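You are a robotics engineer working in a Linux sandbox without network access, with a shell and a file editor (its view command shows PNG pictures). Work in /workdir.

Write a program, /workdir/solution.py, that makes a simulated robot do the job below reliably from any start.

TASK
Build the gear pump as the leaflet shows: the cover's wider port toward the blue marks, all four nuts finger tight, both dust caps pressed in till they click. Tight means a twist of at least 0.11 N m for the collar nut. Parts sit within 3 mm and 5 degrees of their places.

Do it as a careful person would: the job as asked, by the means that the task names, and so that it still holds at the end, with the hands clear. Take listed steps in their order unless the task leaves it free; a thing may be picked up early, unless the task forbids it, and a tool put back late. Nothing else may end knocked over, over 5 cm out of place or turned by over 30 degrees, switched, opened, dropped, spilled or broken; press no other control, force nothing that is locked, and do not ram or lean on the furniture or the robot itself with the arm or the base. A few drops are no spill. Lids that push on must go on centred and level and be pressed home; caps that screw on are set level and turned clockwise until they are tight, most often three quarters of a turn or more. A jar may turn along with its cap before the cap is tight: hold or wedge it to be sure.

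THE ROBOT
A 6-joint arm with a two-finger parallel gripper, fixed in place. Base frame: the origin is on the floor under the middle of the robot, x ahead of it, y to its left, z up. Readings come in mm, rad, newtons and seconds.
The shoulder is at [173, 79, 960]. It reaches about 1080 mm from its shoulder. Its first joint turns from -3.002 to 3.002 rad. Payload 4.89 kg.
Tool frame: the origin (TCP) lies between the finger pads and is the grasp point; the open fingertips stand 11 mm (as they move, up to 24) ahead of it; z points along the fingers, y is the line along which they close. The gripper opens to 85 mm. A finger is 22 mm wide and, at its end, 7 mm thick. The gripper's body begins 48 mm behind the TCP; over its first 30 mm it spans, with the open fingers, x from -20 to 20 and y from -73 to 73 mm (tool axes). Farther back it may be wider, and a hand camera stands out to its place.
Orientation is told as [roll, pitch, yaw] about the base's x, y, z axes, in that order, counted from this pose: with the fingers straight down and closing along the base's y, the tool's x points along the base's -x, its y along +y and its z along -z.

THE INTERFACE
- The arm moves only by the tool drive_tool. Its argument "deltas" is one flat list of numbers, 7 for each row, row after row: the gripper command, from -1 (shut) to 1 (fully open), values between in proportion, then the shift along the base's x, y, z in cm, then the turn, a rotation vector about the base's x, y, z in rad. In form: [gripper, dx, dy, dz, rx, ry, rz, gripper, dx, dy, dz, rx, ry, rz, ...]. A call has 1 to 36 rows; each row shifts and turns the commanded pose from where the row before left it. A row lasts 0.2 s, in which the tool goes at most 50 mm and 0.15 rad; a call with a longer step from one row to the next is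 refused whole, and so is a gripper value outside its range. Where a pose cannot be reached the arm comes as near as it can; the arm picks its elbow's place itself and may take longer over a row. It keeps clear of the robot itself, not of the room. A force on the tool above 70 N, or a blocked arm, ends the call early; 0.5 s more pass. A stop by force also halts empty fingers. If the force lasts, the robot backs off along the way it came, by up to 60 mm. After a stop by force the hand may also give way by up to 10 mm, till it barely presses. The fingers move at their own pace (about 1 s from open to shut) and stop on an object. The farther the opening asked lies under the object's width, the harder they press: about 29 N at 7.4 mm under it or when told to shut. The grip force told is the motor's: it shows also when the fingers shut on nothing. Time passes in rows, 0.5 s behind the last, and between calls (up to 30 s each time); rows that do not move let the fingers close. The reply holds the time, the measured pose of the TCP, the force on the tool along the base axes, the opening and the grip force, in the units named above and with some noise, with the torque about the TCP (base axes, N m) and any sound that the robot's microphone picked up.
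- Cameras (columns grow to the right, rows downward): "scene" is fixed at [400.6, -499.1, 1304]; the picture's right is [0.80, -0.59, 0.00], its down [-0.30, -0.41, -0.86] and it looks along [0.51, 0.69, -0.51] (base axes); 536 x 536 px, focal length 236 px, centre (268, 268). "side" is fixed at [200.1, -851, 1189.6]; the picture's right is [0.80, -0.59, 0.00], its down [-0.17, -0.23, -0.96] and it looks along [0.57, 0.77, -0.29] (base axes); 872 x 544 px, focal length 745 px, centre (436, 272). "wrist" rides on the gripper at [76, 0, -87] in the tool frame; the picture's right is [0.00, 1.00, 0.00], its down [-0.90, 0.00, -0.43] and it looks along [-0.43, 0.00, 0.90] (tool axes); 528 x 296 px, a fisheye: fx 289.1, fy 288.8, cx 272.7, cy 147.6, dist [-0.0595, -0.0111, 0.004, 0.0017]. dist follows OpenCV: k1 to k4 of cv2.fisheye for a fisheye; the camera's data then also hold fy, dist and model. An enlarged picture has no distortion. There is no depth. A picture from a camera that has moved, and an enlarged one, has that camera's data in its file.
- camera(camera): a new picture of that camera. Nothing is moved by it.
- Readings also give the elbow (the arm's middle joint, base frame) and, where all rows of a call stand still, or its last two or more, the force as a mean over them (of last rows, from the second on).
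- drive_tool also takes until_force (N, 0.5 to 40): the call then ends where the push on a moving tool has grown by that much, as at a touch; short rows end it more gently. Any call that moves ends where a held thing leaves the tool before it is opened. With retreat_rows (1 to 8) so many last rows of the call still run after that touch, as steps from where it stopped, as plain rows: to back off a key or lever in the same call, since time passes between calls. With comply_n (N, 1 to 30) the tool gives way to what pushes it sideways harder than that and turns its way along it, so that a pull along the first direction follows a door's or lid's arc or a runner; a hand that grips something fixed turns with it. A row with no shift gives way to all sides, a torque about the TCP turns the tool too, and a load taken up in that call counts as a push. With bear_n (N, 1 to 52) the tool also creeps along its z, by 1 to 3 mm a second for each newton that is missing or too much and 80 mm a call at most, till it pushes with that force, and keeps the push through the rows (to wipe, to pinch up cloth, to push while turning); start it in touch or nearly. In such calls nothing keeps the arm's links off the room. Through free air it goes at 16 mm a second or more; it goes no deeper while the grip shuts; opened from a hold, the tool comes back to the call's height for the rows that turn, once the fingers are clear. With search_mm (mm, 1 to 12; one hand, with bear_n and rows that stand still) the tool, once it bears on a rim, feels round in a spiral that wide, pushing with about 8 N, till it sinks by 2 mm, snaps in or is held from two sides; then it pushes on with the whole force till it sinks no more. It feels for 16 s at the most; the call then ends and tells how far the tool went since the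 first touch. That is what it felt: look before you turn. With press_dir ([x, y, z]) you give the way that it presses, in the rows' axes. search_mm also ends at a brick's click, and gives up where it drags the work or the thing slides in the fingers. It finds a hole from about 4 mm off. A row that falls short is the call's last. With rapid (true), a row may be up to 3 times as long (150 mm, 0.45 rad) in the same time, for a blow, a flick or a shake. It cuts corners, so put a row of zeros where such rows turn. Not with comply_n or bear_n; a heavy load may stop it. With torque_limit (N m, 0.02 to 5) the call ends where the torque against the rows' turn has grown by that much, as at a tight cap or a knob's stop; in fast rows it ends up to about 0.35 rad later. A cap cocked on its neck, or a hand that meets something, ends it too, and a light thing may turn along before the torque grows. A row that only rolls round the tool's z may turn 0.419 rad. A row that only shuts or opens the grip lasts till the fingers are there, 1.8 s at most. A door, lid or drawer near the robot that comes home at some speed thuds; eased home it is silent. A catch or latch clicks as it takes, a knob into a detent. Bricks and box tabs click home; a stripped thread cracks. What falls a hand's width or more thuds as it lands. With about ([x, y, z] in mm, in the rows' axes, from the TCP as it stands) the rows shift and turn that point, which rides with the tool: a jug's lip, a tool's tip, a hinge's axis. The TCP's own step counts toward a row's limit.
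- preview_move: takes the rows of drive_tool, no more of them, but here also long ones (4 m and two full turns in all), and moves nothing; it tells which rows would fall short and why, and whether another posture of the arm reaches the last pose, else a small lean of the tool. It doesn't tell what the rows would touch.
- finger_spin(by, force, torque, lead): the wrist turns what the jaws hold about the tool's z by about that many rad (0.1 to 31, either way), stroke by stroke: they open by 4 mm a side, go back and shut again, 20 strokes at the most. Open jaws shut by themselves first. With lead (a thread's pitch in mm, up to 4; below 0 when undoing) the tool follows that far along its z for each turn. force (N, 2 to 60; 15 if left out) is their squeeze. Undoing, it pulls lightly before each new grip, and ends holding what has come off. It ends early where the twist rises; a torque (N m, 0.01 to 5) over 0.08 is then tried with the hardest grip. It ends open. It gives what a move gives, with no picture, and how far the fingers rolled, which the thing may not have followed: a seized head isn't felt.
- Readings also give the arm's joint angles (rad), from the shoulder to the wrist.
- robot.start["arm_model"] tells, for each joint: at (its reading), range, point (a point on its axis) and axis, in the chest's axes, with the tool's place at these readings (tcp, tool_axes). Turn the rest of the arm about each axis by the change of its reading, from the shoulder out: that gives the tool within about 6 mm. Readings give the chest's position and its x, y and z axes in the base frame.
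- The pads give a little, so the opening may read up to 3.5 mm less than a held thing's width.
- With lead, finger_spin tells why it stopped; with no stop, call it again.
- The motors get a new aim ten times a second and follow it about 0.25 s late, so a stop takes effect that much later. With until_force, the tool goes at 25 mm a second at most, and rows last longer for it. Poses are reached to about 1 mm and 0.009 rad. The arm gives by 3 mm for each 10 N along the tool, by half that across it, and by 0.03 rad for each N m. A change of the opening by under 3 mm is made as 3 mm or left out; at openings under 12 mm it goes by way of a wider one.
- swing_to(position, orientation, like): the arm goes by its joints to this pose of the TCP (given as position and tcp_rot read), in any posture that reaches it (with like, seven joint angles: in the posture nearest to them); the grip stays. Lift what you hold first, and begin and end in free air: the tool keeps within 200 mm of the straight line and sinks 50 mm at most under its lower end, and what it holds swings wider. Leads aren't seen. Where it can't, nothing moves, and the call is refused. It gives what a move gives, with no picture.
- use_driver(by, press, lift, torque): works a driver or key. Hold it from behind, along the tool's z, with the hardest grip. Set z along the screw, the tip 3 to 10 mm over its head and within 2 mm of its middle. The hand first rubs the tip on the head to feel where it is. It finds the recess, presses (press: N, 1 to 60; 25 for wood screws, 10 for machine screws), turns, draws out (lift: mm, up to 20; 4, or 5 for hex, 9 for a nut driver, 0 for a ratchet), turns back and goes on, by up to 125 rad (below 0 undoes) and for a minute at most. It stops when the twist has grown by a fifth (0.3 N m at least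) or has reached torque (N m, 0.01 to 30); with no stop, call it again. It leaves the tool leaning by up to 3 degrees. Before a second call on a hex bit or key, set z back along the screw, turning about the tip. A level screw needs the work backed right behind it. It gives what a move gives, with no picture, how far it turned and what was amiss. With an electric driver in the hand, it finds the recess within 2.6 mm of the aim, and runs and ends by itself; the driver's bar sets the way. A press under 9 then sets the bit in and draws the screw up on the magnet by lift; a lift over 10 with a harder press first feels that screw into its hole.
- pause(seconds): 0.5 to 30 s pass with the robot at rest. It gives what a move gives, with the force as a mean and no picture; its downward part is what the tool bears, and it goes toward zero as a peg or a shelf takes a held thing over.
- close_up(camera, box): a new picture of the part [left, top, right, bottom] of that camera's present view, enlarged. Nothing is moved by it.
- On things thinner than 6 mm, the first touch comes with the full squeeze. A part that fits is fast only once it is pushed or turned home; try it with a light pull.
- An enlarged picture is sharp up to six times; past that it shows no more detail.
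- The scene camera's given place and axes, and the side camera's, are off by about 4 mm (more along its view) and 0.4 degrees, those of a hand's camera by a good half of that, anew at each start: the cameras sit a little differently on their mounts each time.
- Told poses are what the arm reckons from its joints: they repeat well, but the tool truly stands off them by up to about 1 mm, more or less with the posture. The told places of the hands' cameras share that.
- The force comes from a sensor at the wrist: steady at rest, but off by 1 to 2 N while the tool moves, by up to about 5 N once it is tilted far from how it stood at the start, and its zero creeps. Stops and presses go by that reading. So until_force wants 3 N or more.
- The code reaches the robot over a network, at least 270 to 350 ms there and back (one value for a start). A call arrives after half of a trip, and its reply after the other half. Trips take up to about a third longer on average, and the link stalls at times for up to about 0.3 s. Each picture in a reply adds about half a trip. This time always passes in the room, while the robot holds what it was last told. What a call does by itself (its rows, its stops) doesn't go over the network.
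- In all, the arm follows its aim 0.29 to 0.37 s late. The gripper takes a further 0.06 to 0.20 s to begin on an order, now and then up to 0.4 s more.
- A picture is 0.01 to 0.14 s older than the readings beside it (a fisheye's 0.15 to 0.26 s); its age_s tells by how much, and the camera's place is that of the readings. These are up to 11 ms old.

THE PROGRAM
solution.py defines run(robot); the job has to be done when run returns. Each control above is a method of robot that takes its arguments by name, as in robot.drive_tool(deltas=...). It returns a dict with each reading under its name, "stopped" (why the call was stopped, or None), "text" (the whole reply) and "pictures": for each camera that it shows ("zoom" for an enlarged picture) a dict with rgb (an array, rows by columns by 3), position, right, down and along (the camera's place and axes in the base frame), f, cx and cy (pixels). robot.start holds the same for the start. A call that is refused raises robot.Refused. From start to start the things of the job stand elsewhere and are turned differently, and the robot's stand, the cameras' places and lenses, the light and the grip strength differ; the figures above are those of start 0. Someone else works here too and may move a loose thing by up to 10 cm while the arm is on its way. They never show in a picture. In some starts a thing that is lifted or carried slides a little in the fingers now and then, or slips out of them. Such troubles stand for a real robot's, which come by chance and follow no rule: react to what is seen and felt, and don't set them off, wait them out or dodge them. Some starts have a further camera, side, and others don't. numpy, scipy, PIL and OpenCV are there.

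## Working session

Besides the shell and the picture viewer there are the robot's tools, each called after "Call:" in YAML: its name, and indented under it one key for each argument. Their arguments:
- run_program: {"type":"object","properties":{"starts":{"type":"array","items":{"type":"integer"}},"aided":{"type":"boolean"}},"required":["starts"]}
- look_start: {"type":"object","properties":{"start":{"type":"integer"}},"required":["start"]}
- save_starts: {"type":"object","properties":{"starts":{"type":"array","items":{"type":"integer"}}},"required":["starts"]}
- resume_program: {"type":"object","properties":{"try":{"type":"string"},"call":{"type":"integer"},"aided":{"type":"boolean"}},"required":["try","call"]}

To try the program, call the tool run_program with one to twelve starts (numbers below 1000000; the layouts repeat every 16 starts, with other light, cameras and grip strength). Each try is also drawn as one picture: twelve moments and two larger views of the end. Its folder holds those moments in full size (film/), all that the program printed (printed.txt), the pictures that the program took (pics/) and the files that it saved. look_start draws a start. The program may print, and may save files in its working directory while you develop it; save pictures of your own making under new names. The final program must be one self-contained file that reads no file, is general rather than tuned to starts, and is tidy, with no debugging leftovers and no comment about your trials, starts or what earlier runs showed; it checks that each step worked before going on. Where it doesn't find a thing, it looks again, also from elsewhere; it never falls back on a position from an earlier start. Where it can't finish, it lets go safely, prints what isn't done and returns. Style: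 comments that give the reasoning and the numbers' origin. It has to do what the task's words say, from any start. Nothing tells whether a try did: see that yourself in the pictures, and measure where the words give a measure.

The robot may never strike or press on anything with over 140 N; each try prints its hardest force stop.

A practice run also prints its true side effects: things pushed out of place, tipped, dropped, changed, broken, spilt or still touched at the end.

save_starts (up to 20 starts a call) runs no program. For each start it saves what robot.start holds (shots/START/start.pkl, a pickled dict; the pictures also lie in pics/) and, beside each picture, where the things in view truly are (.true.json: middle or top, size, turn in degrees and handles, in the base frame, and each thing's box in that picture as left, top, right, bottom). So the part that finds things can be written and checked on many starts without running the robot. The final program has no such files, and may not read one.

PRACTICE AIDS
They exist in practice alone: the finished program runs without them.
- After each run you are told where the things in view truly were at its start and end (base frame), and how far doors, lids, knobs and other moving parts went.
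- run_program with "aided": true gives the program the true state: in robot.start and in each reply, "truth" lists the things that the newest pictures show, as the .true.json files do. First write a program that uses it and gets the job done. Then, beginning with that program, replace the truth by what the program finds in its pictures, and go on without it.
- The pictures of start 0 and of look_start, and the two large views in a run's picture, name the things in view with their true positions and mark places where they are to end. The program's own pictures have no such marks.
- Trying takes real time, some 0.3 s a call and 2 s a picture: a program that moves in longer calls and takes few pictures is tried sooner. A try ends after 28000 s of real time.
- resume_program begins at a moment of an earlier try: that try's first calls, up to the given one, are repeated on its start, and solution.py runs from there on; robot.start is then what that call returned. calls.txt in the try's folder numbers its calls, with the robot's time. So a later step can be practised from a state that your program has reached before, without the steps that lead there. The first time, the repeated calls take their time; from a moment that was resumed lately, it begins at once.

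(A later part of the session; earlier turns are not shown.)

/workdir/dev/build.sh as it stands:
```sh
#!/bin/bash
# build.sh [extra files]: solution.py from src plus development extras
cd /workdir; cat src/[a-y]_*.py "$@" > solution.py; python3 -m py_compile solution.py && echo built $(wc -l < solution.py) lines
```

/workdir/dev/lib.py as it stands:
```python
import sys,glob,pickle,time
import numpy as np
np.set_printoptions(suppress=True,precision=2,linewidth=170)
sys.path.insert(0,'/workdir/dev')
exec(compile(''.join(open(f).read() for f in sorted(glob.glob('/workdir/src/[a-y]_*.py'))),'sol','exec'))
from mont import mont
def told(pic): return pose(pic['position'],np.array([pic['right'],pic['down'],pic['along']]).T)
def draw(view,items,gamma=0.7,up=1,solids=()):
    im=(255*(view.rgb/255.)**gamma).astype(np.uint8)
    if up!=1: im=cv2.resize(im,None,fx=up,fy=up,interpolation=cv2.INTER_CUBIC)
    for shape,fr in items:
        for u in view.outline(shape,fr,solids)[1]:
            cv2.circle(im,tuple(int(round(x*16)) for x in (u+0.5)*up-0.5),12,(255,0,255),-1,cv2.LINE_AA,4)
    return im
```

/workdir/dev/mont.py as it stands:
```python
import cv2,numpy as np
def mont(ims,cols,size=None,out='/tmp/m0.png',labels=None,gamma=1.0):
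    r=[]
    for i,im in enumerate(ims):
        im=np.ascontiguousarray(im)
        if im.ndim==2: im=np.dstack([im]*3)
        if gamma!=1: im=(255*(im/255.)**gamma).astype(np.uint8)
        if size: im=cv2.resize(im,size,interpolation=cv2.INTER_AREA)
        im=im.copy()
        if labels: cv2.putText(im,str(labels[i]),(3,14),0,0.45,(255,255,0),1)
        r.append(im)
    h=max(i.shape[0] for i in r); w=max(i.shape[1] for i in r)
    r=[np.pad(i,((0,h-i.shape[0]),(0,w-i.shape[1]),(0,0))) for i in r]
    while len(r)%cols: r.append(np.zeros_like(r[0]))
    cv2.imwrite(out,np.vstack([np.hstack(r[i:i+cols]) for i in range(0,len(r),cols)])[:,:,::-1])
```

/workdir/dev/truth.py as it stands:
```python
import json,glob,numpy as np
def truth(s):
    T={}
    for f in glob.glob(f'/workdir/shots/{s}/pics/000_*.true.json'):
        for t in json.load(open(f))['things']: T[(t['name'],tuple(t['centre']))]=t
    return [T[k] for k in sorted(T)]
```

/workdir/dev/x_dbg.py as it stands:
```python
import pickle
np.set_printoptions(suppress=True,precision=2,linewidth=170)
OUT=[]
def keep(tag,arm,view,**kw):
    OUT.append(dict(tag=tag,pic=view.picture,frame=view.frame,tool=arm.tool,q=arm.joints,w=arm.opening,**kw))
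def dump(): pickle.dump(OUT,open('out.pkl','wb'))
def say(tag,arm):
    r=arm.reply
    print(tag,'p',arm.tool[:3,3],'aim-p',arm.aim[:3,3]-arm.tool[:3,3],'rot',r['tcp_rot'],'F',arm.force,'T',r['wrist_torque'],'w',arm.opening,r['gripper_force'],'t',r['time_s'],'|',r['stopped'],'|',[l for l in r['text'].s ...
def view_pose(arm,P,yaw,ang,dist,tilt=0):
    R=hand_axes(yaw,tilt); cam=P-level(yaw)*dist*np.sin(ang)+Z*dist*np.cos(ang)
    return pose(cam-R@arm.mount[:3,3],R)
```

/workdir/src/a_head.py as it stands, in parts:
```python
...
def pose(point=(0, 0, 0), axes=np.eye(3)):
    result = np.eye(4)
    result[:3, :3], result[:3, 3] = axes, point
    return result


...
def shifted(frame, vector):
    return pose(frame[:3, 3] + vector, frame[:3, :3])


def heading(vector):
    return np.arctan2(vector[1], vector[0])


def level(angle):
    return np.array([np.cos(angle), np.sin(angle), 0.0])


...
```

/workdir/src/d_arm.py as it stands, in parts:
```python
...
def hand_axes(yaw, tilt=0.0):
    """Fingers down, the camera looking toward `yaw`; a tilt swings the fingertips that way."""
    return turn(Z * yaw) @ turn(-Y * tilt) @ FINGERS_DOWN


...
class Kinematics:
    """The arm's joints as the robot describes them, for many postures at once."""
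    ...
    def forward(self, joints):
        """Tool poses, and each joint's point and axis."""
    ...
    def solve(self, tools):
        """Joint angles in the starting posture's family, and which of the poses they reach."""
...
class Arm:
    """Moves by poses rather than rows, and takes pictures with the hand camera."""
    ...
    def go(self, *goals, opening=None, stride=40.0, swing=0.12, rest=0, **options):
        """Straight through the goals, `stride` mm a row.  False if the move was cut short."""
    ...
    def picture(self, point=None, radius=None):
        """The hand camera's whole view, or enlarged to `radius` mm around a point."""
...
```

View /tmp/m0.png

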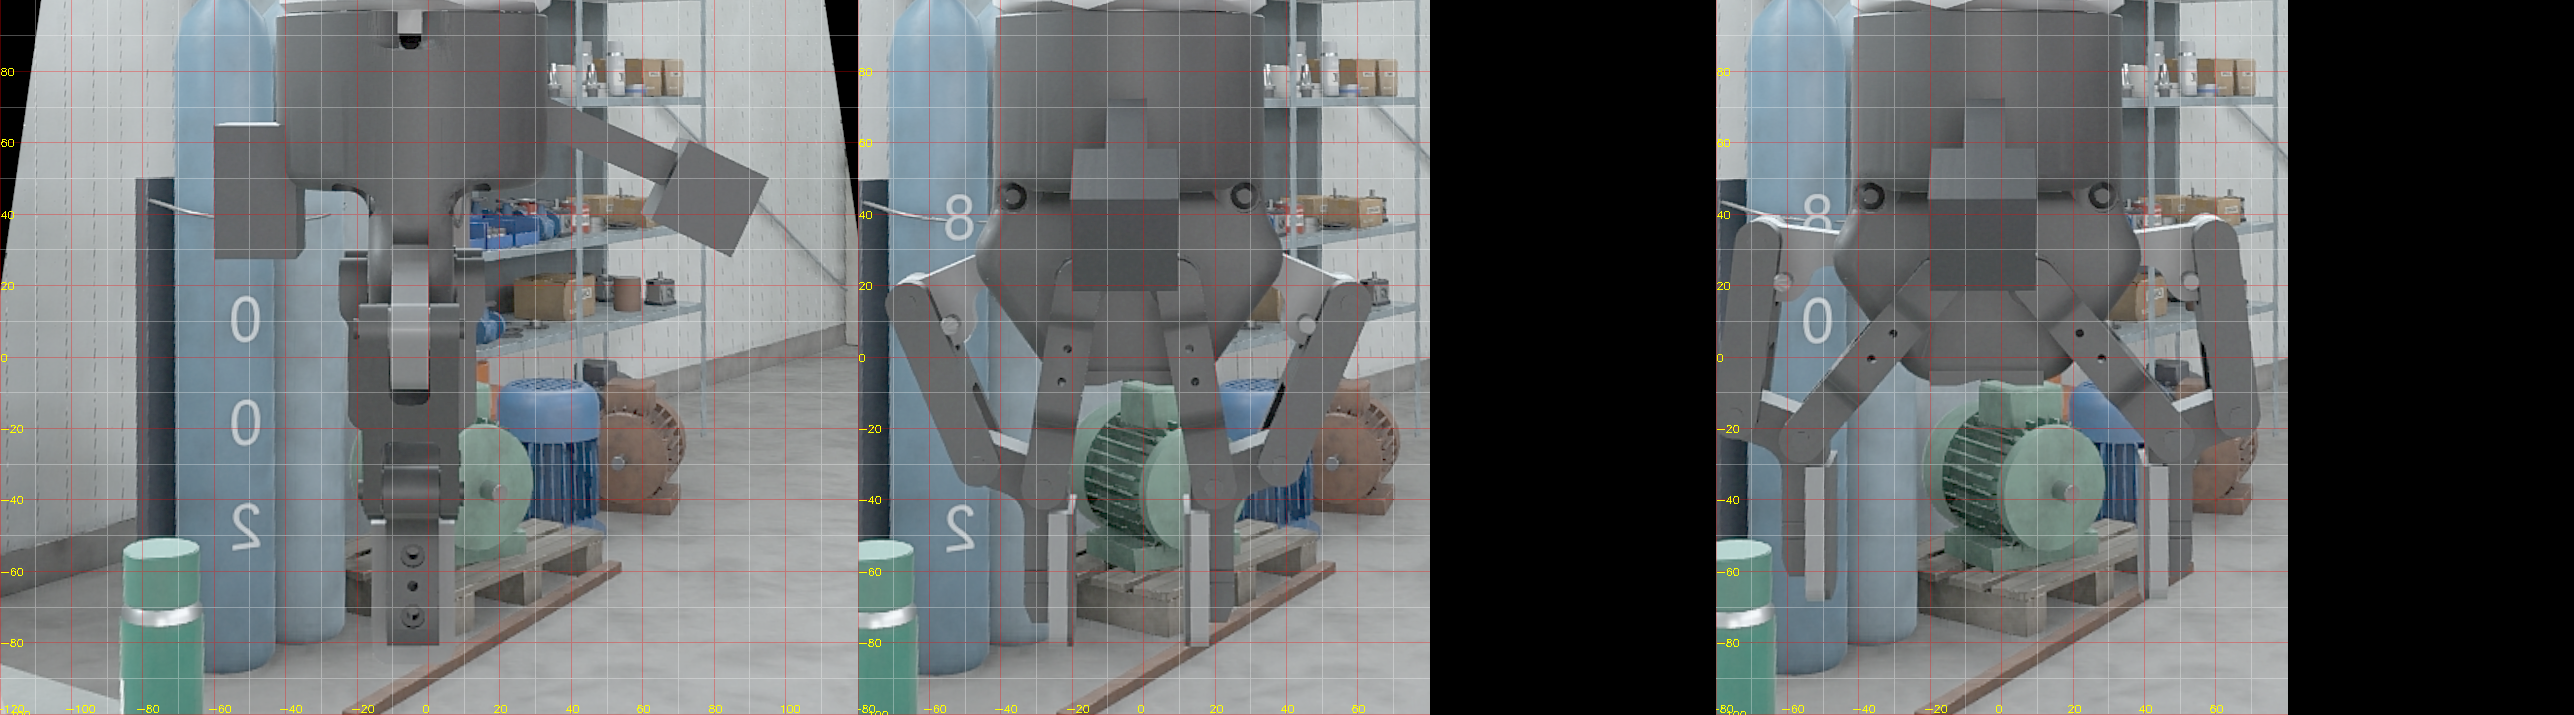

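View /workdir/start0/pics/000_scene.png

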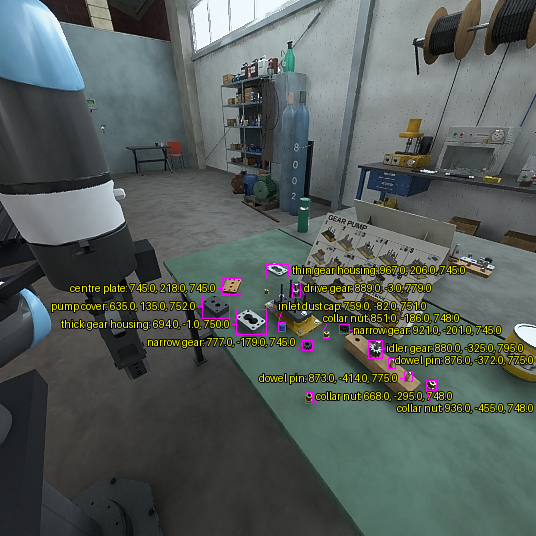

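```bash
cd /workdir && cat dev/e2.py; cut -c1-260 runs/008_start17/printed.txt | head -50; cat dev/e1.py; python3 - <<'E'
import sys; sys.path.insert(0,'dev')
from truth import *
for t in truth(1): print(t)
E
```

```text
def run(robot):
    arm=Arm(robot)
    def raw(row,n):
        a=arm.tool; arm.read(robot.drive_tool(deltas=row*n+[1,0,0,0,0,0,0])); print(row,n,arm.tool[:3,3]-a[:3,3],turn_vector(arm.tool@inverse(a))*1000)
    raw([1,0.004,0.014,0.026,0.0004,0.0014,0.0026],35)
    raw([1,0.04,0.14,0.26,0.004,-0.004,0.014],35)
    arm.aim=arm.tool
    for k in range(3):
        arm.go(pose([700,-50,1000],hand_axes(0))); print('a',arm.aim[:3,3]-arm.tool[:3,3],turn_vector(arm.aim@inverse(arm.tool))*1000)
        arm.go(pose([600,50,1000],hand_axes(1.2,0.45))); print('b',arm.aim[:3,3]-arm.tool[:3,3],turn_vector(arm.aim@inverse(arm.tool))*1000)
        arm.go(pose([650,-150,1000],hand_axes(-1.2,-0.35))); print('c',arm.aim[:3,3]-arm.tool[:3,3],turn_vector(arm.aim@inverse(arm.tool))*1000)
    for k in range(6):
        arm.go(pose([700,-50+20*k,1000],hand_axes(0))); print('d',arm.aim[:3,3]-arm.tool[:3,3],turn_vector(arm.aim@inverse(arm.tool))*1000)
        arm.read(robot.pause(seconds=0.5))
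    for k in range(6):
        arm.go(pose([700,-50+20*k,1000],hand_axes(0)),rest=2); print('e',arm.aim[:3,3]-arm.tool[:3,3],turn_vector(arm.aim@inverse(arm.tool))*1000)
[1, 0.004, 0.014, 0.026, 0.0004, 0.0014, 0.0026] 35 [ 0.2  3.2 10.5] [15.03 44.73 88.61]
[1, 0.04, 0.14, 0.26, 0.004, -0.004, 0.014] 35 [13.8 49.  91.1] [ 132.31 -139.15  486.89]
a [ 0.  -0.3 -0.7] [-4.   -3.01 -2.99]
b [ 0.1 -0.7 -0.8] [ 2.15 -2.76 -2.87]
c [-0.3 -0.6 -0.5] [ 0.38  7.22 -7.61]
a [-0.1 -1.  -0.5] [-10.99  -2.06 -10.99]
b [-0.6 -0.8 -0.6] [-4.14 -5.16 -7.05]
c [-0.4 -1.3 -0.3] [-6.92  9.39 -3.87]
a [ 0.1 -1.7 -0.3] [-9.02  3.96 -9.02]
b [ 0.1 -2.  -0.4] [ -5.35  -2.77 -11.18]
c [-0.1 -2.1 -0.6] [-9.6  13.36 -7.14]
d [ 0.7 -2.1 -0.5] [ -8.99  -2.06 -13.99]
d [ 0.3 -1.9 -0.4] [ -8.99  -2.05 -11.99]
d [ 0.6 -2.3 -0.4] [ -8.99  -2.05 -11.99]
d [ 0.9 -2.1 -0.6] [ -8.99  -2.05 -11.99]
d [ 0.7 -2.1 -0.4] [ -8.99  -2.05 -11.99]
d [ 0.7 -2.5 -0.4] [ -8.99  -2.05 -11.99]
e [ 0.9 -2.4 -0.5] [-10.99  -2.07 -11.99]
e [ 1.  -2.2 -0.7] [ -8.99  -2.05 -11.99]
e [ 0.3 -2.5 -0.6] [ -8.99  -2.05 -11.99]
e [ 0.3 -2.2 -0.6] [ -8.99  -2.05 -11.99]
e [ 0.6 -2.5 -0.5] [ -8.99  -2.05 -11.99]
e [ 0.4 -2.1 -0.6] [ -8.99  -2.05 -11.99]
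def run(robot):
    arm=Arm(robot)
    arm.go(pose([700,-50,1000],hand_axes(0)))
    F=np.array([729.5,-0.5,790.])
    for yaw,ang,dist,tilt in [(0,.45,240,0),(1.2,.45,240,0),(-1.2,.45,240,0),(0,.9,250,.45),(1.2,.9,250,.45),(-1.2,.9,250,.45),(0,.1,250,-.35),(.9,.1,250,-.35),(-.9,.1,250,-.35),(0,.45,330,0),(0.6,.75,270,0)]:
        T=view_pose(arm,F,yaw,ang,dist,tilt)
        q,ok=arm.kinematics.solve([T])
        if T[2,3]<885 or not ok[0]: print('skip',T[:3,3],ok); continue
        arm.go(T,rest=1); a=arm.tool
        v=arm.picture(F,110); arm.read(robot.pause(seconds=0.5)); b=arm.tool
        keep('fix',arm,v,before=a); v2=arm.picture(F,110); keep('fix2',arm,v2)
        fk=arm.kinematics.forward(arm.joints[None])[0][0]
        print('settle',b[:3,3]-a[:3,3],'cam move',v2.eye-v.eye,'cam-tcp',v2.eye-carry(b,[76,0,-87]),'fk',fk[:3,3]-b[:3,3],'ik',np.abs(q[0]-arm.joints).max())
    arm.go(pose([600,-30,900],hand_axes(0)))
    arm.go(pose([630,-80,800],hand_axes(0)))
    for w in (85,70,58,45,30,13,0):
        arm.go(opening=w,rest=3); say(w,arm)
        keep('fing',arm,arm.picture()); keep('fingz',arm,arm.picture(carry(arm.tool,[0,0,10]),50))
    for w in (0,30):
        arm.go(pose([630,-80,775],hand_axes(0)),opening=w,rest=2)
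        arm.go(pose([630,-80,755],hand_axes(0)),until_force=4); say('touch',arm)
        arm.read(robot.pause(seconds=0.5)); say('pause',arm)
        arm.go(pose([630,-80,755],hand_axes(0)),until_force=4,stride=1); say('touch more',arm)
        arm.go(pose([630,-80,775],hand_axes(0)))
        arm.go(pose([630,-80,755],hand_axes(0)),until_force=4,stride=1); say('touch slow',arm)
    arm.go(pose([630,-80,900],hand_axes(0)))
    dump()
{'name': 'centre plate', 'centre': [618.0, 272.0, 745.0], 'size': [88.0, 58.0, 10.0], 'yaw': 60.0, 'tilt': 0, 'foot_top_z': [740.0, 750.0], 'box': [136, 315, 156, 331]}
{'name': 'collar nut', 'centre': [540.0, -342.0, 748.0], 'size': [15.0, 17.0, 17.0], 'yaw': -165.0, 'tilt': 0, 'foot_top_z': [740.0, 757.0], 'box': [277, 379, 283, 387]}
{'name': 'collar nut', 'centre': [605.0, -290.0, 748.0], 'size': [15.0, 17.0, 17.0], 'yaw': 121.0, 'tilt': 0, 'foot_top_z': [740.0, 757.0], 'box': [269, 359, 274, 366]}
{'name': 'collar nut', 'centre': [650.0, -365.0, 748.0], 'size': [15.0, 17.0, 17.0], 'yaw': 85.0, 'tilt': 0, 'foot_top_z': [740.0, 757.0]}
{'name': 'collar nut', 'centre': [769.0, 127.0, 748.0], 'size': [15.0, 17.0, 17.0], 'yaw': 159.0, 'tilt': 0, 'foot_top_z': [740.0, 757.0]}
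{'name': 'dowel pin', 'centre': [827.0, -321.0, 775.0], 'size': [8.0, 8.0, 61.0], 'yaw': -90.0, 'tilt': 0, 'foot_top_z': [745.0, 806.0]}
{'name': 'dowel pin', 'centre': [827.0, -279.0, 775.0], 'size': [8.0, 8.0, 61.0], 'yaw': -90.0, 'tilt': 0, 'foot_top_z': [745.0, 806.0]}
{'name': 'drive gear', 'centre': [694.0, -270.0, 779.0], 'size': [30.0, 29.0, 79.0], 'yaw': -158.0, 'tilt': 0, 'foot_top_z': [740.0, 819.0], 'box': [272, 327, 280, 347]}
{'name': 'idler gear', 'centre': [827.0, -231.0, 795.0], 'size': [30.0, 29.0, 59.0], 'yaw': -90.0, 'tilt': 0, 'foot_top_z': [766.0, 825.0], 'box': [275, 305, 282, 317]}
{'name': 'inlet dust cap', 'centre': [539.0, -211.0, 751.0], 'size': [23.0, 23.0, 23.0], 'yaw': -172.0, 'tilt': 0, 'foot_top_z': [740.0, 763.0], 'box': [236, 364, 244, 373]}
{'name': 'narrow gear', 'centre': [544.0, 159.0, 745.0], 'size': [30.0, 29.0, 10.0], 'yaw': -61.0, 'tilt': 0, 'foot_top_z': [740.0, 750.0], 'box': [148, 337, 157, 344]}
{'name': 'narrow gear', 'centre': [710.0, -406.0, 745.0], 'size': [30.0, 29.0, 10.0], 'yaw': 46.0, 'tilt': 0, 'foot_top_z': [740.0, 750.0], 'box': [310, 348, 318, 356]}
{'name': 'outlet dust cap', 'centre': [796.0, -91.0, 749.0], 'size': [18.0, 18.0, 23.0], 'yaw': -68.0, 'tilt': 97, 'foot_top_z': [738.0, 759.0]}
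{'name': 'pump cover', 'centre': [839.0, 307.0, 752.0], 'size': [88.0, 58.0, 24.0], 'yaw': 133.0, 'tilt': 0, 'foot_top_z': [740.0, 764.0], 'box': [167, 290, 187, 302]}
{'name': 'thick gear housing', 'centre': [568.0, 76.0, 750.0], 'size': [88.0, 58.0, 20.0], 'yaw': 4.0, 'tilt': 0, 'foot_top_z': [740.0, 760.0], 'box': [160, 330, 188, 352]}
{'name': 'thin gear housing', 'centre': [554.0, -124.0, 745.0], 'size': [88.0, 58.0, 10.0], 'yaw': -113.0, 'tilt': 0, 'foot_top_z': [740.0, 750.0], 'box': [205, 348, 233, 372]}
```

```bash
cd /workdir && cat > dev/t6.py <<'E'
from lib import *
s=pickle.load(open('shots/1/start.pkl','rb'))
K=Kinematics(s)
T=pose((730,0,800),hand_axes(0))
q,ok=K.solve([T]); print(q,ok)
t,p,a=K.forward(q); print(p[0]); print(a[0])
print(s.keys()); print(s['text'][:1500])
E
python3 dev/t6.py; python3 - <<'E'
import sys; sys.path.insert(0,'/workdir/dev')
import json,glob
for s in range(16):
    f=glob.glob(f'/workdir/shots/{s}/pics/000_scene.true.json')[0]
    d=json.load(open(f))
    if s==0: print({k:v for k,v in d.items() if k!='things'})
    print(s,sorted(set(t['name'] for t in d['things'])) if s<2 else len(d['things']))
E
```

```text
[[-0.2   0.65  0.    1.62  2.28  1.57 -0.2 ]] [ True]
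[[  60.     -0.11  960.  ]
 [  87.58  135.12  960.  ]
 [  87.58  135.12  960.  ]
 [ 315.    -44.95 1297.15]
 [ 606.67 -104.48 1042.04]
 [ 632.03   19.99 1042.04]
 [ 730.      0.03  942.11]]
[[ 0.    0.    1.  ]
 [ 0.2   0.98  0.  ]
 [ 0.    0.    0.  ]
 [ 0.2   0.98  0.  ]
 [-0.2  -0.98 -0.  ]
 [-0.98  0.2   0.  ]
 [ 0.   -0.   -1.  ]]
dict_keys(['stopped', 'text', 'time_s', 'position', 'tcp_rot', 'ft_force', 'wrist_torque', 'gripper_width', 'gripper_force', 'joint angles', 'elbow', 'chest position', 'chest axes', 'pictures', 'arm_model'])
time_s: 0.0
position: [433.8, -273.2, 1117.2]
tcp_rot: [0.0, 0.0, 0.0]
ft_force: [0.0, 0.0, 0.0]
wrist_torque: [0.0, 0.0, 0.0]
gripper_width: 85.1
gripper_force: 0.0
joint angles: [-0.925, -0.113, 0.0, 1.744, 1.63, 1.571, -0.923]
elbow: [36.8, 43.1, 1382.0]
chest position: [-0.0, -0.1, 960.0]
chest axes: [[1.0, -0.0002, 0.0], [0.0002, 1.0, 0.0], [0.0, 0.0, 1.0]]
{'time_s': 0.0}
0 ['centre plate', 'collar nut', 'dowel pin', 'drive gear', 'idler gear', 'inlet dust cap', 'narrow gear', 'outlet dust cap', 'pump cover', 'thick gear housing', 'thin gear housing']
1 ['centre plate', 'collar nut', 'dowel pin', 'drive gear', 'idler gear', 'inlet dust cap', 'narrow gear', 'outlet dust cap', 'pump cover', 'thick gear housing', 'thin gear housing']
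2 16
3 16
4 16
5 16
6 16
7 16
8 16
9 15
10 16
11 16
12 16
13 16
14 16
15 16
```

```bash
cd /workdir && cat > dev/t7.py <<'E'
from lib import *
from ortho import plane
ims=[]
for s in range(16):
    st=pickle.load(open(f'shots/{s}/start.pkl','rb'))
    ims.append(st['pictures']['scene']['rgb'][150:500,100:536])
mont(ims,4,labels=range(16))
E
python3 dev/t7.py
```

```text
(no output)
```

View /tmp/m0.png

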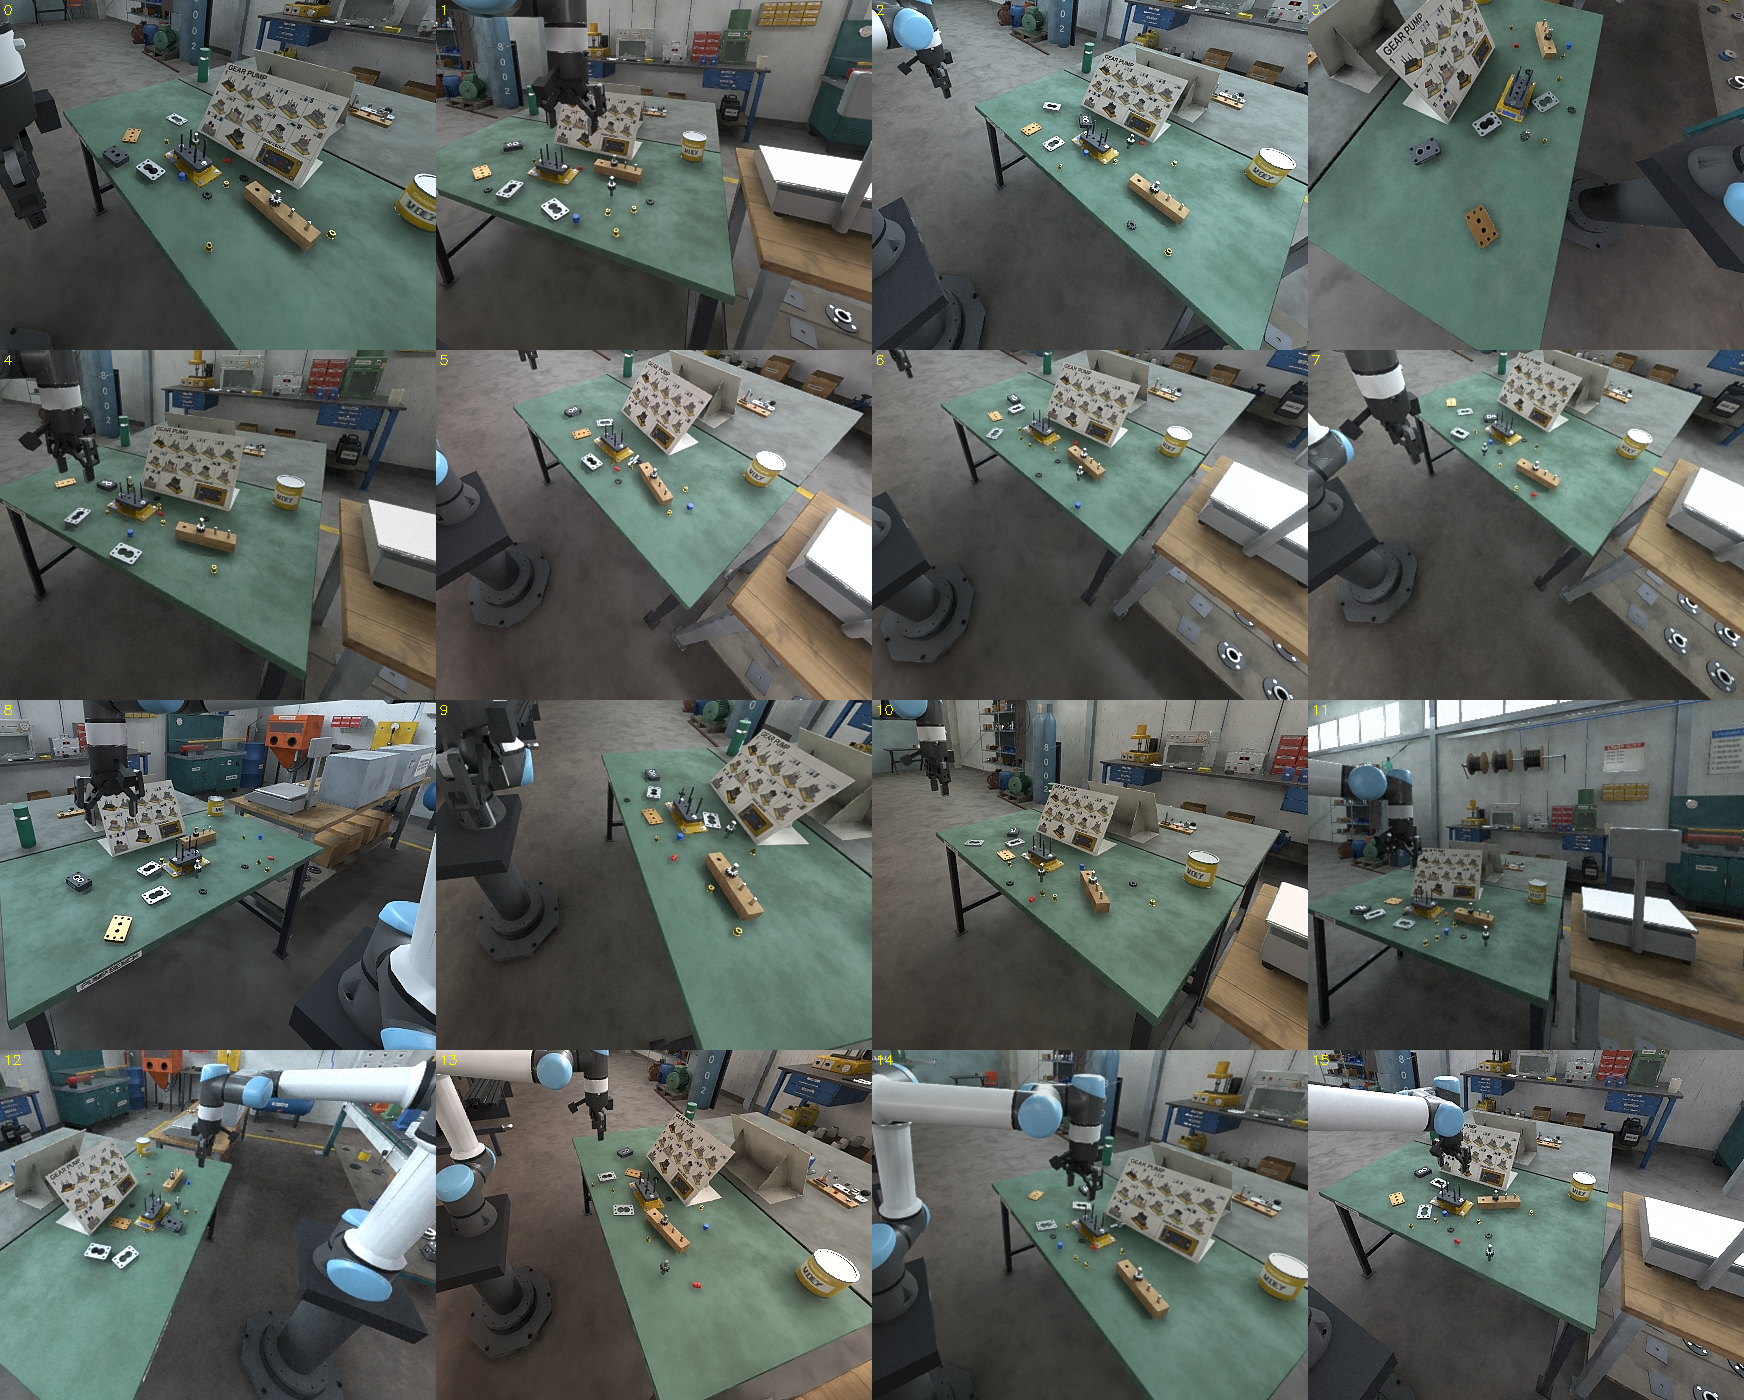

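```bash
cd /workdir && cat > dev/e4.py <<'E'
def run(robot):
    arm=Arm(robot)
    truth=robot.start['truth']
    if isinstance(truth,dict): truth=truth['things']
    foot=np.array([60,0,0.])
    az=[heading(np.array(t['centre'])-foot) for t in truth]
    mid=(min(az)+max(az))/2
    grid=np.round(mid/0.4)*0.4+np.arange(-2,3)*0.4
    arm.go(shifted(arm.tool,Z*(1060-arm.tool[2,3])),opening=0)
    for r,azs in ((480,grid),(760,grid[::-1]+0.0)):
        for a in azs:
            R=hand_axes(a); cam=foot+level(a)*r+Z*1140
            arm.go(pose(cam-R@arm.mount[:3,3],R),rest=1)
            keep('survey',arm,arm.picture())
    pins=[np.array(t['centre']) for t in truth if t['name'] in('dowel pin','idler gear')]
    P=np.mean(pins,0); P[2]=770
    a=heading(P-foot)
    for da in (-0.7,0.7):
        T=view_pose(arm,P,a+da,.35,290)
        if arm.kinematics.solve([T])[1][0]:
            arm.go(T,rest=1); keep('rack',arm,arm.picture(P,135))
    dump()
    print(len(OUT),arm.reply['time_s'])
E
dev/build.sh dev/x_dbg.py dev/e4.py
```

```text
built 594 lines
```

Call:
run_program:
  starts: [0,1,2,3,4,5,6,7]
  aided: true

```text
start 0: the program ran to its end; ended at 42 s after 25 calls; force stops 0; side effects: none; picture: runs/010_start0/film.png
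truly, at the start (base frame, mm): dowel pin middle [876.0, -372.0, 775.0], turned -94.0 degrees; dowel pin middle [873.0, -414.0, 775.0], turned -94.0 degrees; drive gear middle [889.0, -3.0, 779.0], turned 83.0 degrees; idler gear middle [880.0, -325.0, 795.0], turned -94.0 degrees; thick gear housing middle [694.0, -1.0, 750.0], turned 99.0 degrees; centre plate middle [745.0, 218.0, 745.0], turned 45.0 degrees; narrow gear middle [921.0, -201.0, 745.0], turned -83.0 degrees; narrow gear middle [777.0, -179.0, 745.0], turned 103.0 degrees; thin gear housing middle [967.0, 206.0, 745.0], turned -83.0 degrees; pump cover middle [635.0, 135.0, 752.0], turned 100.0 degrees; collar nut middle [668.0, -295.0, 748.0], turned 62.0 degrees; collar nut middle [831.0, 99.0, 748.0], turned -87.0 degrees; collar nut middle [936.0, -455.0, 748.0], turned 71.0 degrees; collar nut middle [851.0, -186.0, 748.0], turned 175.0 degrees; inlet dust cap middle [759.0, -82.0, 751.0], turned -82.0 degrees; outlet dust cap middle [936.0, -112.0, 749.0], turned 129.0 degrees
truly, at the end (base frame, mm): dowel pin middle [876.0, -372.0, 775.0], turned -94.0 degrees; dowel pin middle [873.0, -414.0, 775.0], turned -94.0 degrees; drive gear middle [889.0, -3.0, 779.0], turned 83.0 degrees; idler gear middle [880.0, -325.0, 795.0], turned -94.0 degrees; thick gear housing middle [694.0, -1.0, 750.0], turned 99.0 degrees; centre plate middle [745.0, 218.0, 745.0], turned 45.0 degrees; narrow gear middle [921.0, -201.0, 745.0], turned -83.0 degrees; narrow gear middle [777.0, -179.0, 745.0], turned 103.0 degrees; thin gear housing middle [967.0, 206.0, 745.0], turned -83.0 degrees; pump cover middle [635.0, 135.0, 752.0], turned 100.0 degrees; collar nut middle [668.0, -295.0, 748.0], turned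 62.0 degrees; collar nut middle [831.0, 99.0, 748.0], turned -87.0 degrees; collar nut middle [936.0, -455.0, 748.0], turned 71.0 degrees; collar nut middle [851.0, -186.0, 748.0], turned 175.0 degrees; inlet dust cap middle [759.0, -82.0, 751.0], turned -82.0 degrees; outlet dust cap middle [936.0, -112.0, 749.0], turned 129.0 degrees
12 41.6

start 1: the program ran to its end; ended at 41 s after 25 calls; force stops 0; side effects: none; picture: runs/010_start1/film.png
truly, at the start (base frame, mm): dowel pin middle [827.0, -279.0, 775.0], turned -90.0 degrees; dowel pin middle [827.0, -321.0, 775.0], turned -90.0 degrees; drive gear middle [694.0, -270.0, 779.0], turned -158.0 degrees; idler gear middle [827.0, -231.0, 795.0], turned -90.0 degrees; thick gear housing middle [568.0, 76.0, 750.0], turned 4.0 degrees; centre plate middle [618.0, 272.0, 745.0], turned 60.0 degrees; narrow gear middle [544.0, 159.0, 745.0], turned -61.0 degrees; narrow gear middle [710.0, -406.0, 745.0], turned 46.0 degrees; thin gear housing middle [554.0, -124.0, 745.0], turned -113.0 degrees; pump cover middle [839.0, 307.0, 752.0], turned 133.0 degrees; collar nut middle [540.0, -342.0, 748.0], turned -165.0 degrees; collar nut middle [769.0, 127.0, 748.0], turned 159.0 degrees; collar nut middle [650.0, -365.0, 748.0], turned 85.0 degrees; collar nut middle [605.0, -290.0, 748.0], turned 121.0 degrees; inlet dust cap middle [539.0, -211.0, 751.0], turned -172.0 degrees; outlet dust cap middle [796.0, -91.0, 749.0], turned -68.0 degrees
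truly, at the end (base frame, mm): dowel pin middle [827.0, -279.0, 775.0], turned -90.0 degrees; dowel pin middle [827.0, -321.0, 775.0], turned -90.0 degrees; drive gear middle [694.0, -270.0, 779.0], turned -158.0 degrees; idler gear middle [827.0, -231.0, 795.0], turned -90.0 degrees; thick gear housing middle [568.0, 76.0, 750.0], turned 4.0 degrees; centre plate middle [618.0, 272.0, 745.0], turned 60.0 degrees; narrow gear middle [544.0, 159.0, 745.0], turned -61.0 degrees; narrow gear middle [710.0, -406.0, 745.0], turned 46.0 degrees; thin gear housing middle [554.0, -124.0, 745.0], turned -113.0 degrees; pump cover middle [839.0, 307.0, 752.0], turned 133.0 degrees; collar nut middle [540.0, -342.0, 748.0], turned -165.0 degrees; collar nut middle [769.0, 127.0, 748.0], turned 159.0 degrees; collar nut middle [650.0, -365.0, 748.0], turned 85.0 degrees; collar nut middle [605.0, -290.0, 748.0], turned 121.0 degrees; inlet dust cap middle [539.0, -211.0, 751.0], turned -172.0 degrees; outlet dust cap middle [796.0, -91.0, 749.0], turned -68.0 degrees
12 40.0

start 2: the program ran to its end; ended at 45 s after 25 calls; force stops 0; side effects: none; picture: runs/010_start2/film.png
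truly, at the start (base frame, mm): dowel pin middle [834.0, -439.0, 775.0], turned -91.0 degrees; dowel pin middle [834.0, -481.0, 775.0], turned -91.0 degrees; drive gear middle [989.0, -201.0, 779.0], turned 163.0 degrees; idler gear middle [835.0, -391.0, 795.0], turned -91.0 degrees; thick gear housing middle [938.0, 241.0, 750.0], turned 122.0 degrees; centre plate middle [740.0, 174.0, 745.0], turned 1.0 degrees; narrow gear middle [689.0, -405.0, 745.0], turned 109.0 degrees; narrow gear middle [952.0, -90.0, 745.0], turned 63.0 degrees; thin gear housing middle [753.0, 29.0, 745.0], turned 178.0 degrees; pump cover middle [982.0, 42.0, 752.0], turned 47.0 degrees; collar nut middle [699.0, -519.0, 748.0], turned 134.0 degrees; collar nut middle [682.0, -86.0, 748.0], turned 131.0 degrees; collar nut middle [873.0, -213.0, 748.0], turned 169.0 degrees; collar nut middle [1050.0, -375.0, 748.0], turned 156.0 degrees; inlet dust cap middle [815.0, -106.0, 751.0], turned 65.0 degrees; outlet dust cap middle [1057.0, -225.0, 749.0], turned -57.0 degrees
truly, at the end (base frame, mm): dowel pin middle [834.0, -439.0, 775.0], turned -91.0 degrees; dowel pin middle [834.0, -481.0, 775.0], turned -91.0 degrees; drive gear middle [989.0, -201.0, 779.0], turned 163.0 degrees; idler gear middle [835.0, -391.0, 795.0], turned -91.0 degrees; thick gear housing middle [938.0, 241.0, 750.0], turned 122.0 degrees; centre plate middle [740.0, 174.0, 745.0], turned 1.0 degrees; narrow gear middle [689.0, -405.0, 745.0], turned 109.0 degrees; narrow gear middle [952.0, -90.0, 745.0], turned 63.0 degrees; thin gear housing middle [753.0, 29.0, 745.0], turned 178.0 degrees; pump cover middle [982.0, 42.0, 752.0], turned 47.0 degrees; collar nut middle [699.0, -519.0, 748.0], turned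 134.0 degrees; collar nut middle [682.0, -86.0, 748.0], turned 131.0 degrees; collar nut middle [873.0, -213.0, 748.0], turned 169.0 degrees; collar nut middle [1050.0, -375.0, 748.0], turned 156.0 degrees; inlet dust cap middle [815.0, -106.0, 751.0], turned 65.0 degrees; outlet dust cap middle [1057.0, -225.0, 749.0], turned -57.0 degrees
12 44.2

start 3: the program ran to its end; ended at 42 s after 25 calls; force stops 0; side effects: none; picture: runs/010_start3/film.png
truly, at the start (base frame, mm): dowel pin middle [761.0, 117.0, 775.0], turned -20.0 degrees; dowel pin middle [800.0, 102.0, 775.0], turned -20.0 degrees; drive gear middle [357.0, 432.0, 779.0], turned -136.0 degrees; idler gear middle [716.0, 133.0, 795.0], turned -20.0 degrees; thick gear housing middle [448.0, 521.0, 750.0], turned -76.0 degrees; centre plate middle [179.0, 650.0, 745.0], turned -170.0 degrees; narrow gear middle [606.0, 272.0, 745.0], turned 5.0 degrees; narrow gear middle [394.0, 214.0, 745.0], turned -57.0 degrees; thin gear housing middle [456.0, 285.0, 745.0], turned 101.0 degrees; pump cover middle [433.0, 741.0, 752.0], turned -83.0 degrees; collar nut middle [326.0, 369.0, 748.0], turned -173.0 degrees; collar nut middle [628.0, 100.0, 748.0], turned -68.0 degrees; collar nut middle [872.0, 221.0, 748.0], turned 51.0 degrees; collar nut middle [530.0, 180.0, 748.0], turned -22.0 degrees; inlet dust cap middle [667.0, 43.0, 751.0], turned -131.0 degrees; outlet dust cap middle [754.0, 254.0, 749.0], turned -110.0 degrees
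truly, at the end (base frame, mm): dowel pin middle [761.0, 117.0, 775.0], turned -20.0 degrees; dowel pin middle [800.0, 102.0, 775.0], turned -20.0 degrees; drive gear middle [357.0, 432.0, 779.0], turned -136.0 degrees; idler gear middle [716.0, 133.0, 795.0], turned -20.0 degrees; thick gear housing middle [448.0, 521.0, 750.0], turned -76.0 degrees; centre plate middle [179.0, 650.0, 745.0], turned -170.0 degrees; narrow gear middle [606.0, 272.0, 745.0], turned 5.0 degrees; narrow gear middle [394.0, 214.0, 745.0], turned -57.0 degrees; thin gear housing middle [456.0, 285.0, 745.0], turned 101.0 degrees; pump cover middle [433.0, 741.0, 752.0], turned -83.0 degrees; collar nut middle [326.0, 369.0, 748.0], turned -173.0 degrees; collar nut middle [628.0, 100.0, 748.0], turned -68.0 degrees; collar nut middle [872.0, 221.0, 748.0], turned 51.0 degrees; collar nut middle [530.0, 180.0, 748.0], turned -22.0 degrees; inlet dust cap middle [667.0, 43.0, 751.0], turned -131.0 degrees; outlet dust cap middle [754.0, 254.0, 749.0], turned -110.0 degrees
12 41.6

start 4: the program ran to its end; ended at 41 s after 25 calls; force stops 0; side effects: none; picture: runs/010_start4/film.png
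truly, at the start (base frame, mm): dowel pin middle [819.0, -459.0, 775.0], turned -79.0 degrees; dowel pin middle [827.0, -500.0, 775.0], turned -79.0 degrees; drive gear middle [921.0, -16.0, 779.0], turned -67.0 degrees; idler gear middle [809.0, -412.0, 795.0], turned -79.0 degrees; thick gear housing middle [664.0, 25.0, 750.0], turned 13.0 degrees; centre plate middle [814.0, 302.0, 745.0], turned 155.0 degrees; narrow gear middle [937.0, -147.0, 745.0], turned -24.0 degrees; narrow gear middle [920.0, -384.0, 745.0], turned 25.0 degrees; thin gear housing middle [625.0, -246.0, 745.0], turned 95.0 degrees; pump cover middle [899.0, 111.0, 752.0], turned 87.0 degrees; collar nut middle [745.0, -45.0, 748.0], turned 161.0 degrees; collar nut middle [712.0, -500.0, 748.0], turned -67.0 degrees; collar nut middle [809.0, -263.0, 748.0], turned 148.0 degrees; collar nut middle [888.0, -191.0, 748.0], turned 6.0 degrees; inlet dust cap middle [698.0, -202.0, 751.0], turned -119.0 degrees; outlet dust cap middle [847.0, -227.0, 749.0], turned 73.0 degrees
truly, at the end (base frame, mm): dowel pin middle [819.0, -459.0, 775.0], turned -79.0 degrees; dowel pin middle [827.0, -500.0, 775.0], turned -79.0 degrees; drive gear middle [921.0, -16.0, 779.0], turned -67.0 degrees; idler gear middle [809.0, -412.0, 795.0], turned -79.0 degrees; thick gear housing middle [664.0, 25.0, 750.0], turned 13.0 degrees; centre plate middle [814.0, 302.0, 745.0], turned 155.0 degrees; narrow gear middle [937.0, -147.0, 745.0], turned -24.0 degrees; narrow gear middle [920.0, -384.0, 745.0], turned 25.0 degrees; thin gear housing middle [625.0, -246.0, 745.0], turned 95.0 degrees; pump cover middle [899.0, 111.0, 752.0], turned 87.0 degrees; collar nut middle [745.0, -45.0, 748.0], turned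 161.0 degrees; collar nut middle [712.0, -500.0, 748.0], turned -67.0 degrees; collar nut middle [809.0, -263.0, 748.0], turned 148.0 degrees; collar nut middle [888.0, -191.0, 748.0], turned 6.0 degrees; inlet dust cap middle [698.0, -202.0, 751.0], turned -119.0 degrees; outlet dust cap middle [847.0, -227.0, 749.0], turned 73.0 degrees
12 40.3

start 5: the program ran to its end; ended at 44 s after 25 calls; force stops 0; side effects: none; picture: runs/010_start5/film.png
truly, at the start (base frame, mm): dowel pin middle [706.0, -364.0, 775.0], turned -106.0 degrees; dowel pin middle [694.0, -404.0, 775.0], turned -106.0 degrees; drive gear middle [736.0, -185.0, 754.0], turned -80.0 degrees; idler gear middle [720.0, -318.0, 795.0], turned -106.0 degrees; thick gear housing middle [583.0, -78.0, 750.0], turned 93.0 degrees; centre plate middle [660.0, 122.0, 745.0], turned -13.0 degrees; narrow gear middle [612.0, -229.0, 745.0], turned -90.0 degrees; narrow gear middle [757.0, -198.0, 745.0], turned 178.0 degrees; thin gear housing middle [812.0, 122.0, 745.0], turned 153.0 degrees; pump cover middle [728.0, 313.0, 752.0], turned 1.0 degrees; collar nut middle [707.0, -203.0, 748.0], turned 103.0 degrees; collar nut middle [658.0, -132.0, 748.0], turned -156.0 degrees; collar nut middle [799.0, -427.0, 748.0], turned -132.0 degrees; collar nut middle [664.0, -461.0, 748.0], turned -48.0 degrees; inlet dust cap middle [744.0, -490.0, 751.0], turned 90.0 degrees; outlet dust cap middle [649.0, -176.0, 749.0], turned -76.0 degrees
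truly, at the end (base frame, mm): dowel pin middle [706.0, -364.0, 775.0], turned -106.0 degrees; dowel pin middle [694.0, -404.0, 775.0], turned -106.0 degrees; drive gear middle [736.0, -185.0, 754.0], turned -80.0 degrees; idler gear middle [720.0, -318.0, 795.0], turned -106.0 degrees; thick gear housing middle [583.0, -78.0, 750.0], turned 93.0 degrees; centre plate middle [660.0, 122.0, 745.0], turned -13.0 degrees; narrow gear middle [612.0, -229.0, 745.0], turned -90.0 degrees; narrow gear middle [757.0, -198.0, 745.0], turned 178.0 degrees; thin gear housing middle [812.0, 122.0, 745.0], turned 153.0 degrees; pump cover middle [728.0, 313.0, 752.0], turned 1.0 degrees; collar nut middle [707.0, -203.0, 748.0], turned 103.0 degrees; collar nut middle [658.0, -132.0, 748.0], turned -156.0 degrees; collar nut middle [799.0, -427.0, 748.0], turned -132.0 degrees; collar nut middle [664.0, -461.0, 748.0], turned -48.0 degrees; inlet dust cap middle [744.0, -490.0, 751.0], turned 90.0 degrees; outlet dust cap middle [649.0, -176.0, 749.0], turned -76.0 degrees
12 43.2

start 6: the program ran to its end; ended at 45 s after 25 calls; force stops 0; side effects: none; picture: runs/010_start6/film.png
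truly, at the start (base frame, mm): dowel pin middle [860.0, -284.0, 775.0], turned -99.0 degrees; dowel pin middle [854.0, -326.0, 775.0], turned -99.0 degrees; drive gear middle [774.0, -292.0, 779.0], turned -72.0 degrees; idler gear middle [868.0, -237.0, 795.0], turned -99.0 degrees; thick gear housing middle [925.0, 310.0, 750.0], turned -5.0 degrees; centre plate middle [794.0, 342.0, 745.0], turned -103.0 degrees; narrow gear middle [669.0, -159.0, 745.0], turned 39.0 degrees; narrow gear middle [791.0, -155.0, 745.0], turned -110.0 degrees; thin gear housing middle [700.0, 209.0, 745.0], turned -157.0 degrees; pump cover middle [987.0, 416.0, 752.0], turned 79.0 degrees; collar nut middle [813.0, 146.0, 748.0], turned -22.0 degrees; collar nut middle [773.0, 83.0, 748.0], turned 64.0 degrees; collar nut middle [769.0, 11.0, 748.0], turned 97.0 degrees; collar nut middle [836.0, -85.0, 748.0], turned 119.0 degrees; inlet dust cap middle [667.0, -380.0, 751.0], turned 2.0 degrees; outlet dust cap middle [946.0, -127.0, 749.0], turned -169.0 degrees
truly, at the end (base frame, mm): dowel pin middle [860.0, -284.0, 775.0], turned -99.0 degrees; dowel pin middle [854.0, -326.0, 775.0], turned -99.0 degrees; drive gear middle [774.0, -292.0, 779.0], turned -72.0 degrees; idler gear middle [868.0, -237.0, 795.0], turned -99.0 degrees; thick gear housing middle [925.0, 310.0, 750.0], turned -5.0 degrees; centre plate middle [794.0, 342.0, 745.0], turned -103.0 degrees; narrow gear middle [669.0, -159.0, 745.0], turned 39.0 degrees; narrow gear middle [791.0, -155.0, 745.0], turned -110.0 degrees; thin gear housing middle [700.0, 209.0, 745.0], turned -157.0 degrees; pump cover middle [987.0, 416.0, 752.0], turned 79.0 degrees; collar nut middle [813.0, 146.0, 748.0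], turned -22.0 degrees; collar nut middle [773.0, 83.0, 748.0], turned 64.0 degrees; collar nut middle [769.0, 11.0, 748.0], turned 97.0 degrees; collar nut middle [836.0, -85.0, 748.0], turned 119.0 degrees; inlet dust cap middle [667.0, -380.0, 751.0], turned 2.0 degrees; outlet dust cap middle [946.0, -127.0, 749.0], turned -169.0 degrees
12 44.5

start 7: the program ran to its end; ended at 41 s after 25 calls; force stops 0; side effects: none; picture: runs/010_start7/film.png
truly, at the start (base frame, mm): dowel pin middle [827.0, -437.0, 775.0], turned -83.0 degrees; dowel pin middle [832.0, -478.0, 775.0], turned -83.0 degrees; drive gear middle [740.0, -150.0, 779.0], turned 43.0 degrees; idler gear middle [821.0, -389.0, 795.0], turned -83.0 degrees; thick gear housing middle [748.0, 48.0, 750.0], turned -77.0 degrees; centre plate middle [911.0, 334.0, 745.0], turned -124.0 degrees; narrow gear middle [813.0, -187.0, 745.0], turned -49.0 degrees; narrow gear middle [974.0, -215.0, 745.0], turned 103.0 degrees; thin gear housing middle [908.0, 194.0, 745.0], turned -29.0 degrees; pump cover middle [977.0, 38.0, 752.0], turned -35.0 degrees; collar nut middle [828.0, 11.0, 748.0], turned 42.0 degrees; collar nut middle [977.0, -291.0, 748.0], turned -24.0 degrees; collar nut middle [698.0, -391.0, 748.0], turned -169.0 degrees; collar nut middle [743.0, -253.0, 748.0], turned 33.0 degrees; inlet dust cap middle [823.0, -110.0, 751.0], turned 0.0 degrees; outlet dust cap middle [728.0, -458.0, 749.0], turned -47.0 degrees
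truly, at the end (base frame, mm): dowel pin middle [827.0, -437.0, 775.0], turned -83.0 degrees; dowel pin middle [832.0, -478.0, 775.0], turned -83.0 degrees; drive gear middle [740.0, -150.0, 779.0], turned 43.0 degrees; idler gear middle [821.0, -389.0, 795.0], turned -83.0 degrees; thick gear housing middle [748.0, 48.0, 750.0], turned -77.0 degrees; centre plate middle [911.0, 334.0, 745.0], turned -124.0 degrees; narrow gear middle [813.0, -187.0, 745.0], turned -49.0 degrees; narrow gear middle [974.0, -215.0, 745.0], turned 103.0 degrees; thin gear housing middle [908.0, 194.0, 745.0], turned -29.0 degrees; pump cover middle [977.0, 38.0, 752.0], turned -35.0 degrees; collar nut middle [828.0, 11.0, 748.0], turned 42.0 degrees; collar nut middle [977.0, -291.0, 748.0], turned -24.0 degrees; collar nut middle [698.0, -391.0, 748.0], turned -169.0 degrees; collar nut middle [743.0, -253.0, 748.0], turned 33.0 degrees; inlet dust cap middle [823.0, -110.0, 751.0], turned 0.0 degrees; outlet dust cap middle [728.0, -458.0, 749.0], turned -47.0 degrees
12 40.7
```

```bash
ls /workdir/runs
```

```text
002_start0
003_start0
004_start0
006_start1
007_start17
008_start17
009_start0
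010_start0
010_start1
010_start2
010_start3
010_start4
010_start5
010_start6
010_start7
```

```bash
cd /workdir && cat > dev/t8.py <<'E'
from lib import *
o=pickle.load(open('runs/010_start5/out.pkl','rb'))
ims=[e['pic']['rgb'] for e in o if e['tag']=='survey']
o2=pickle.load(open('runs/010_start2/out.pkl','rb'))
ims=ims[1:4]+ims[6:9]+[e['pic']['rgb'] for e in o2 if e['tag']=='survey'][6:9]
mont(ims,3)
ims=[]
for s in (0,3,5):
    o=pickle.load(open(f'runs/010_start{s}/out.pkl','rb'))
    ims+=[e['pic']['rgb'] for e in o if e['tag']=='rack']
mont(ims,3,out='/tmp/m1.png')
E
python3 dev/t8.py
```

```text
(no output)
```

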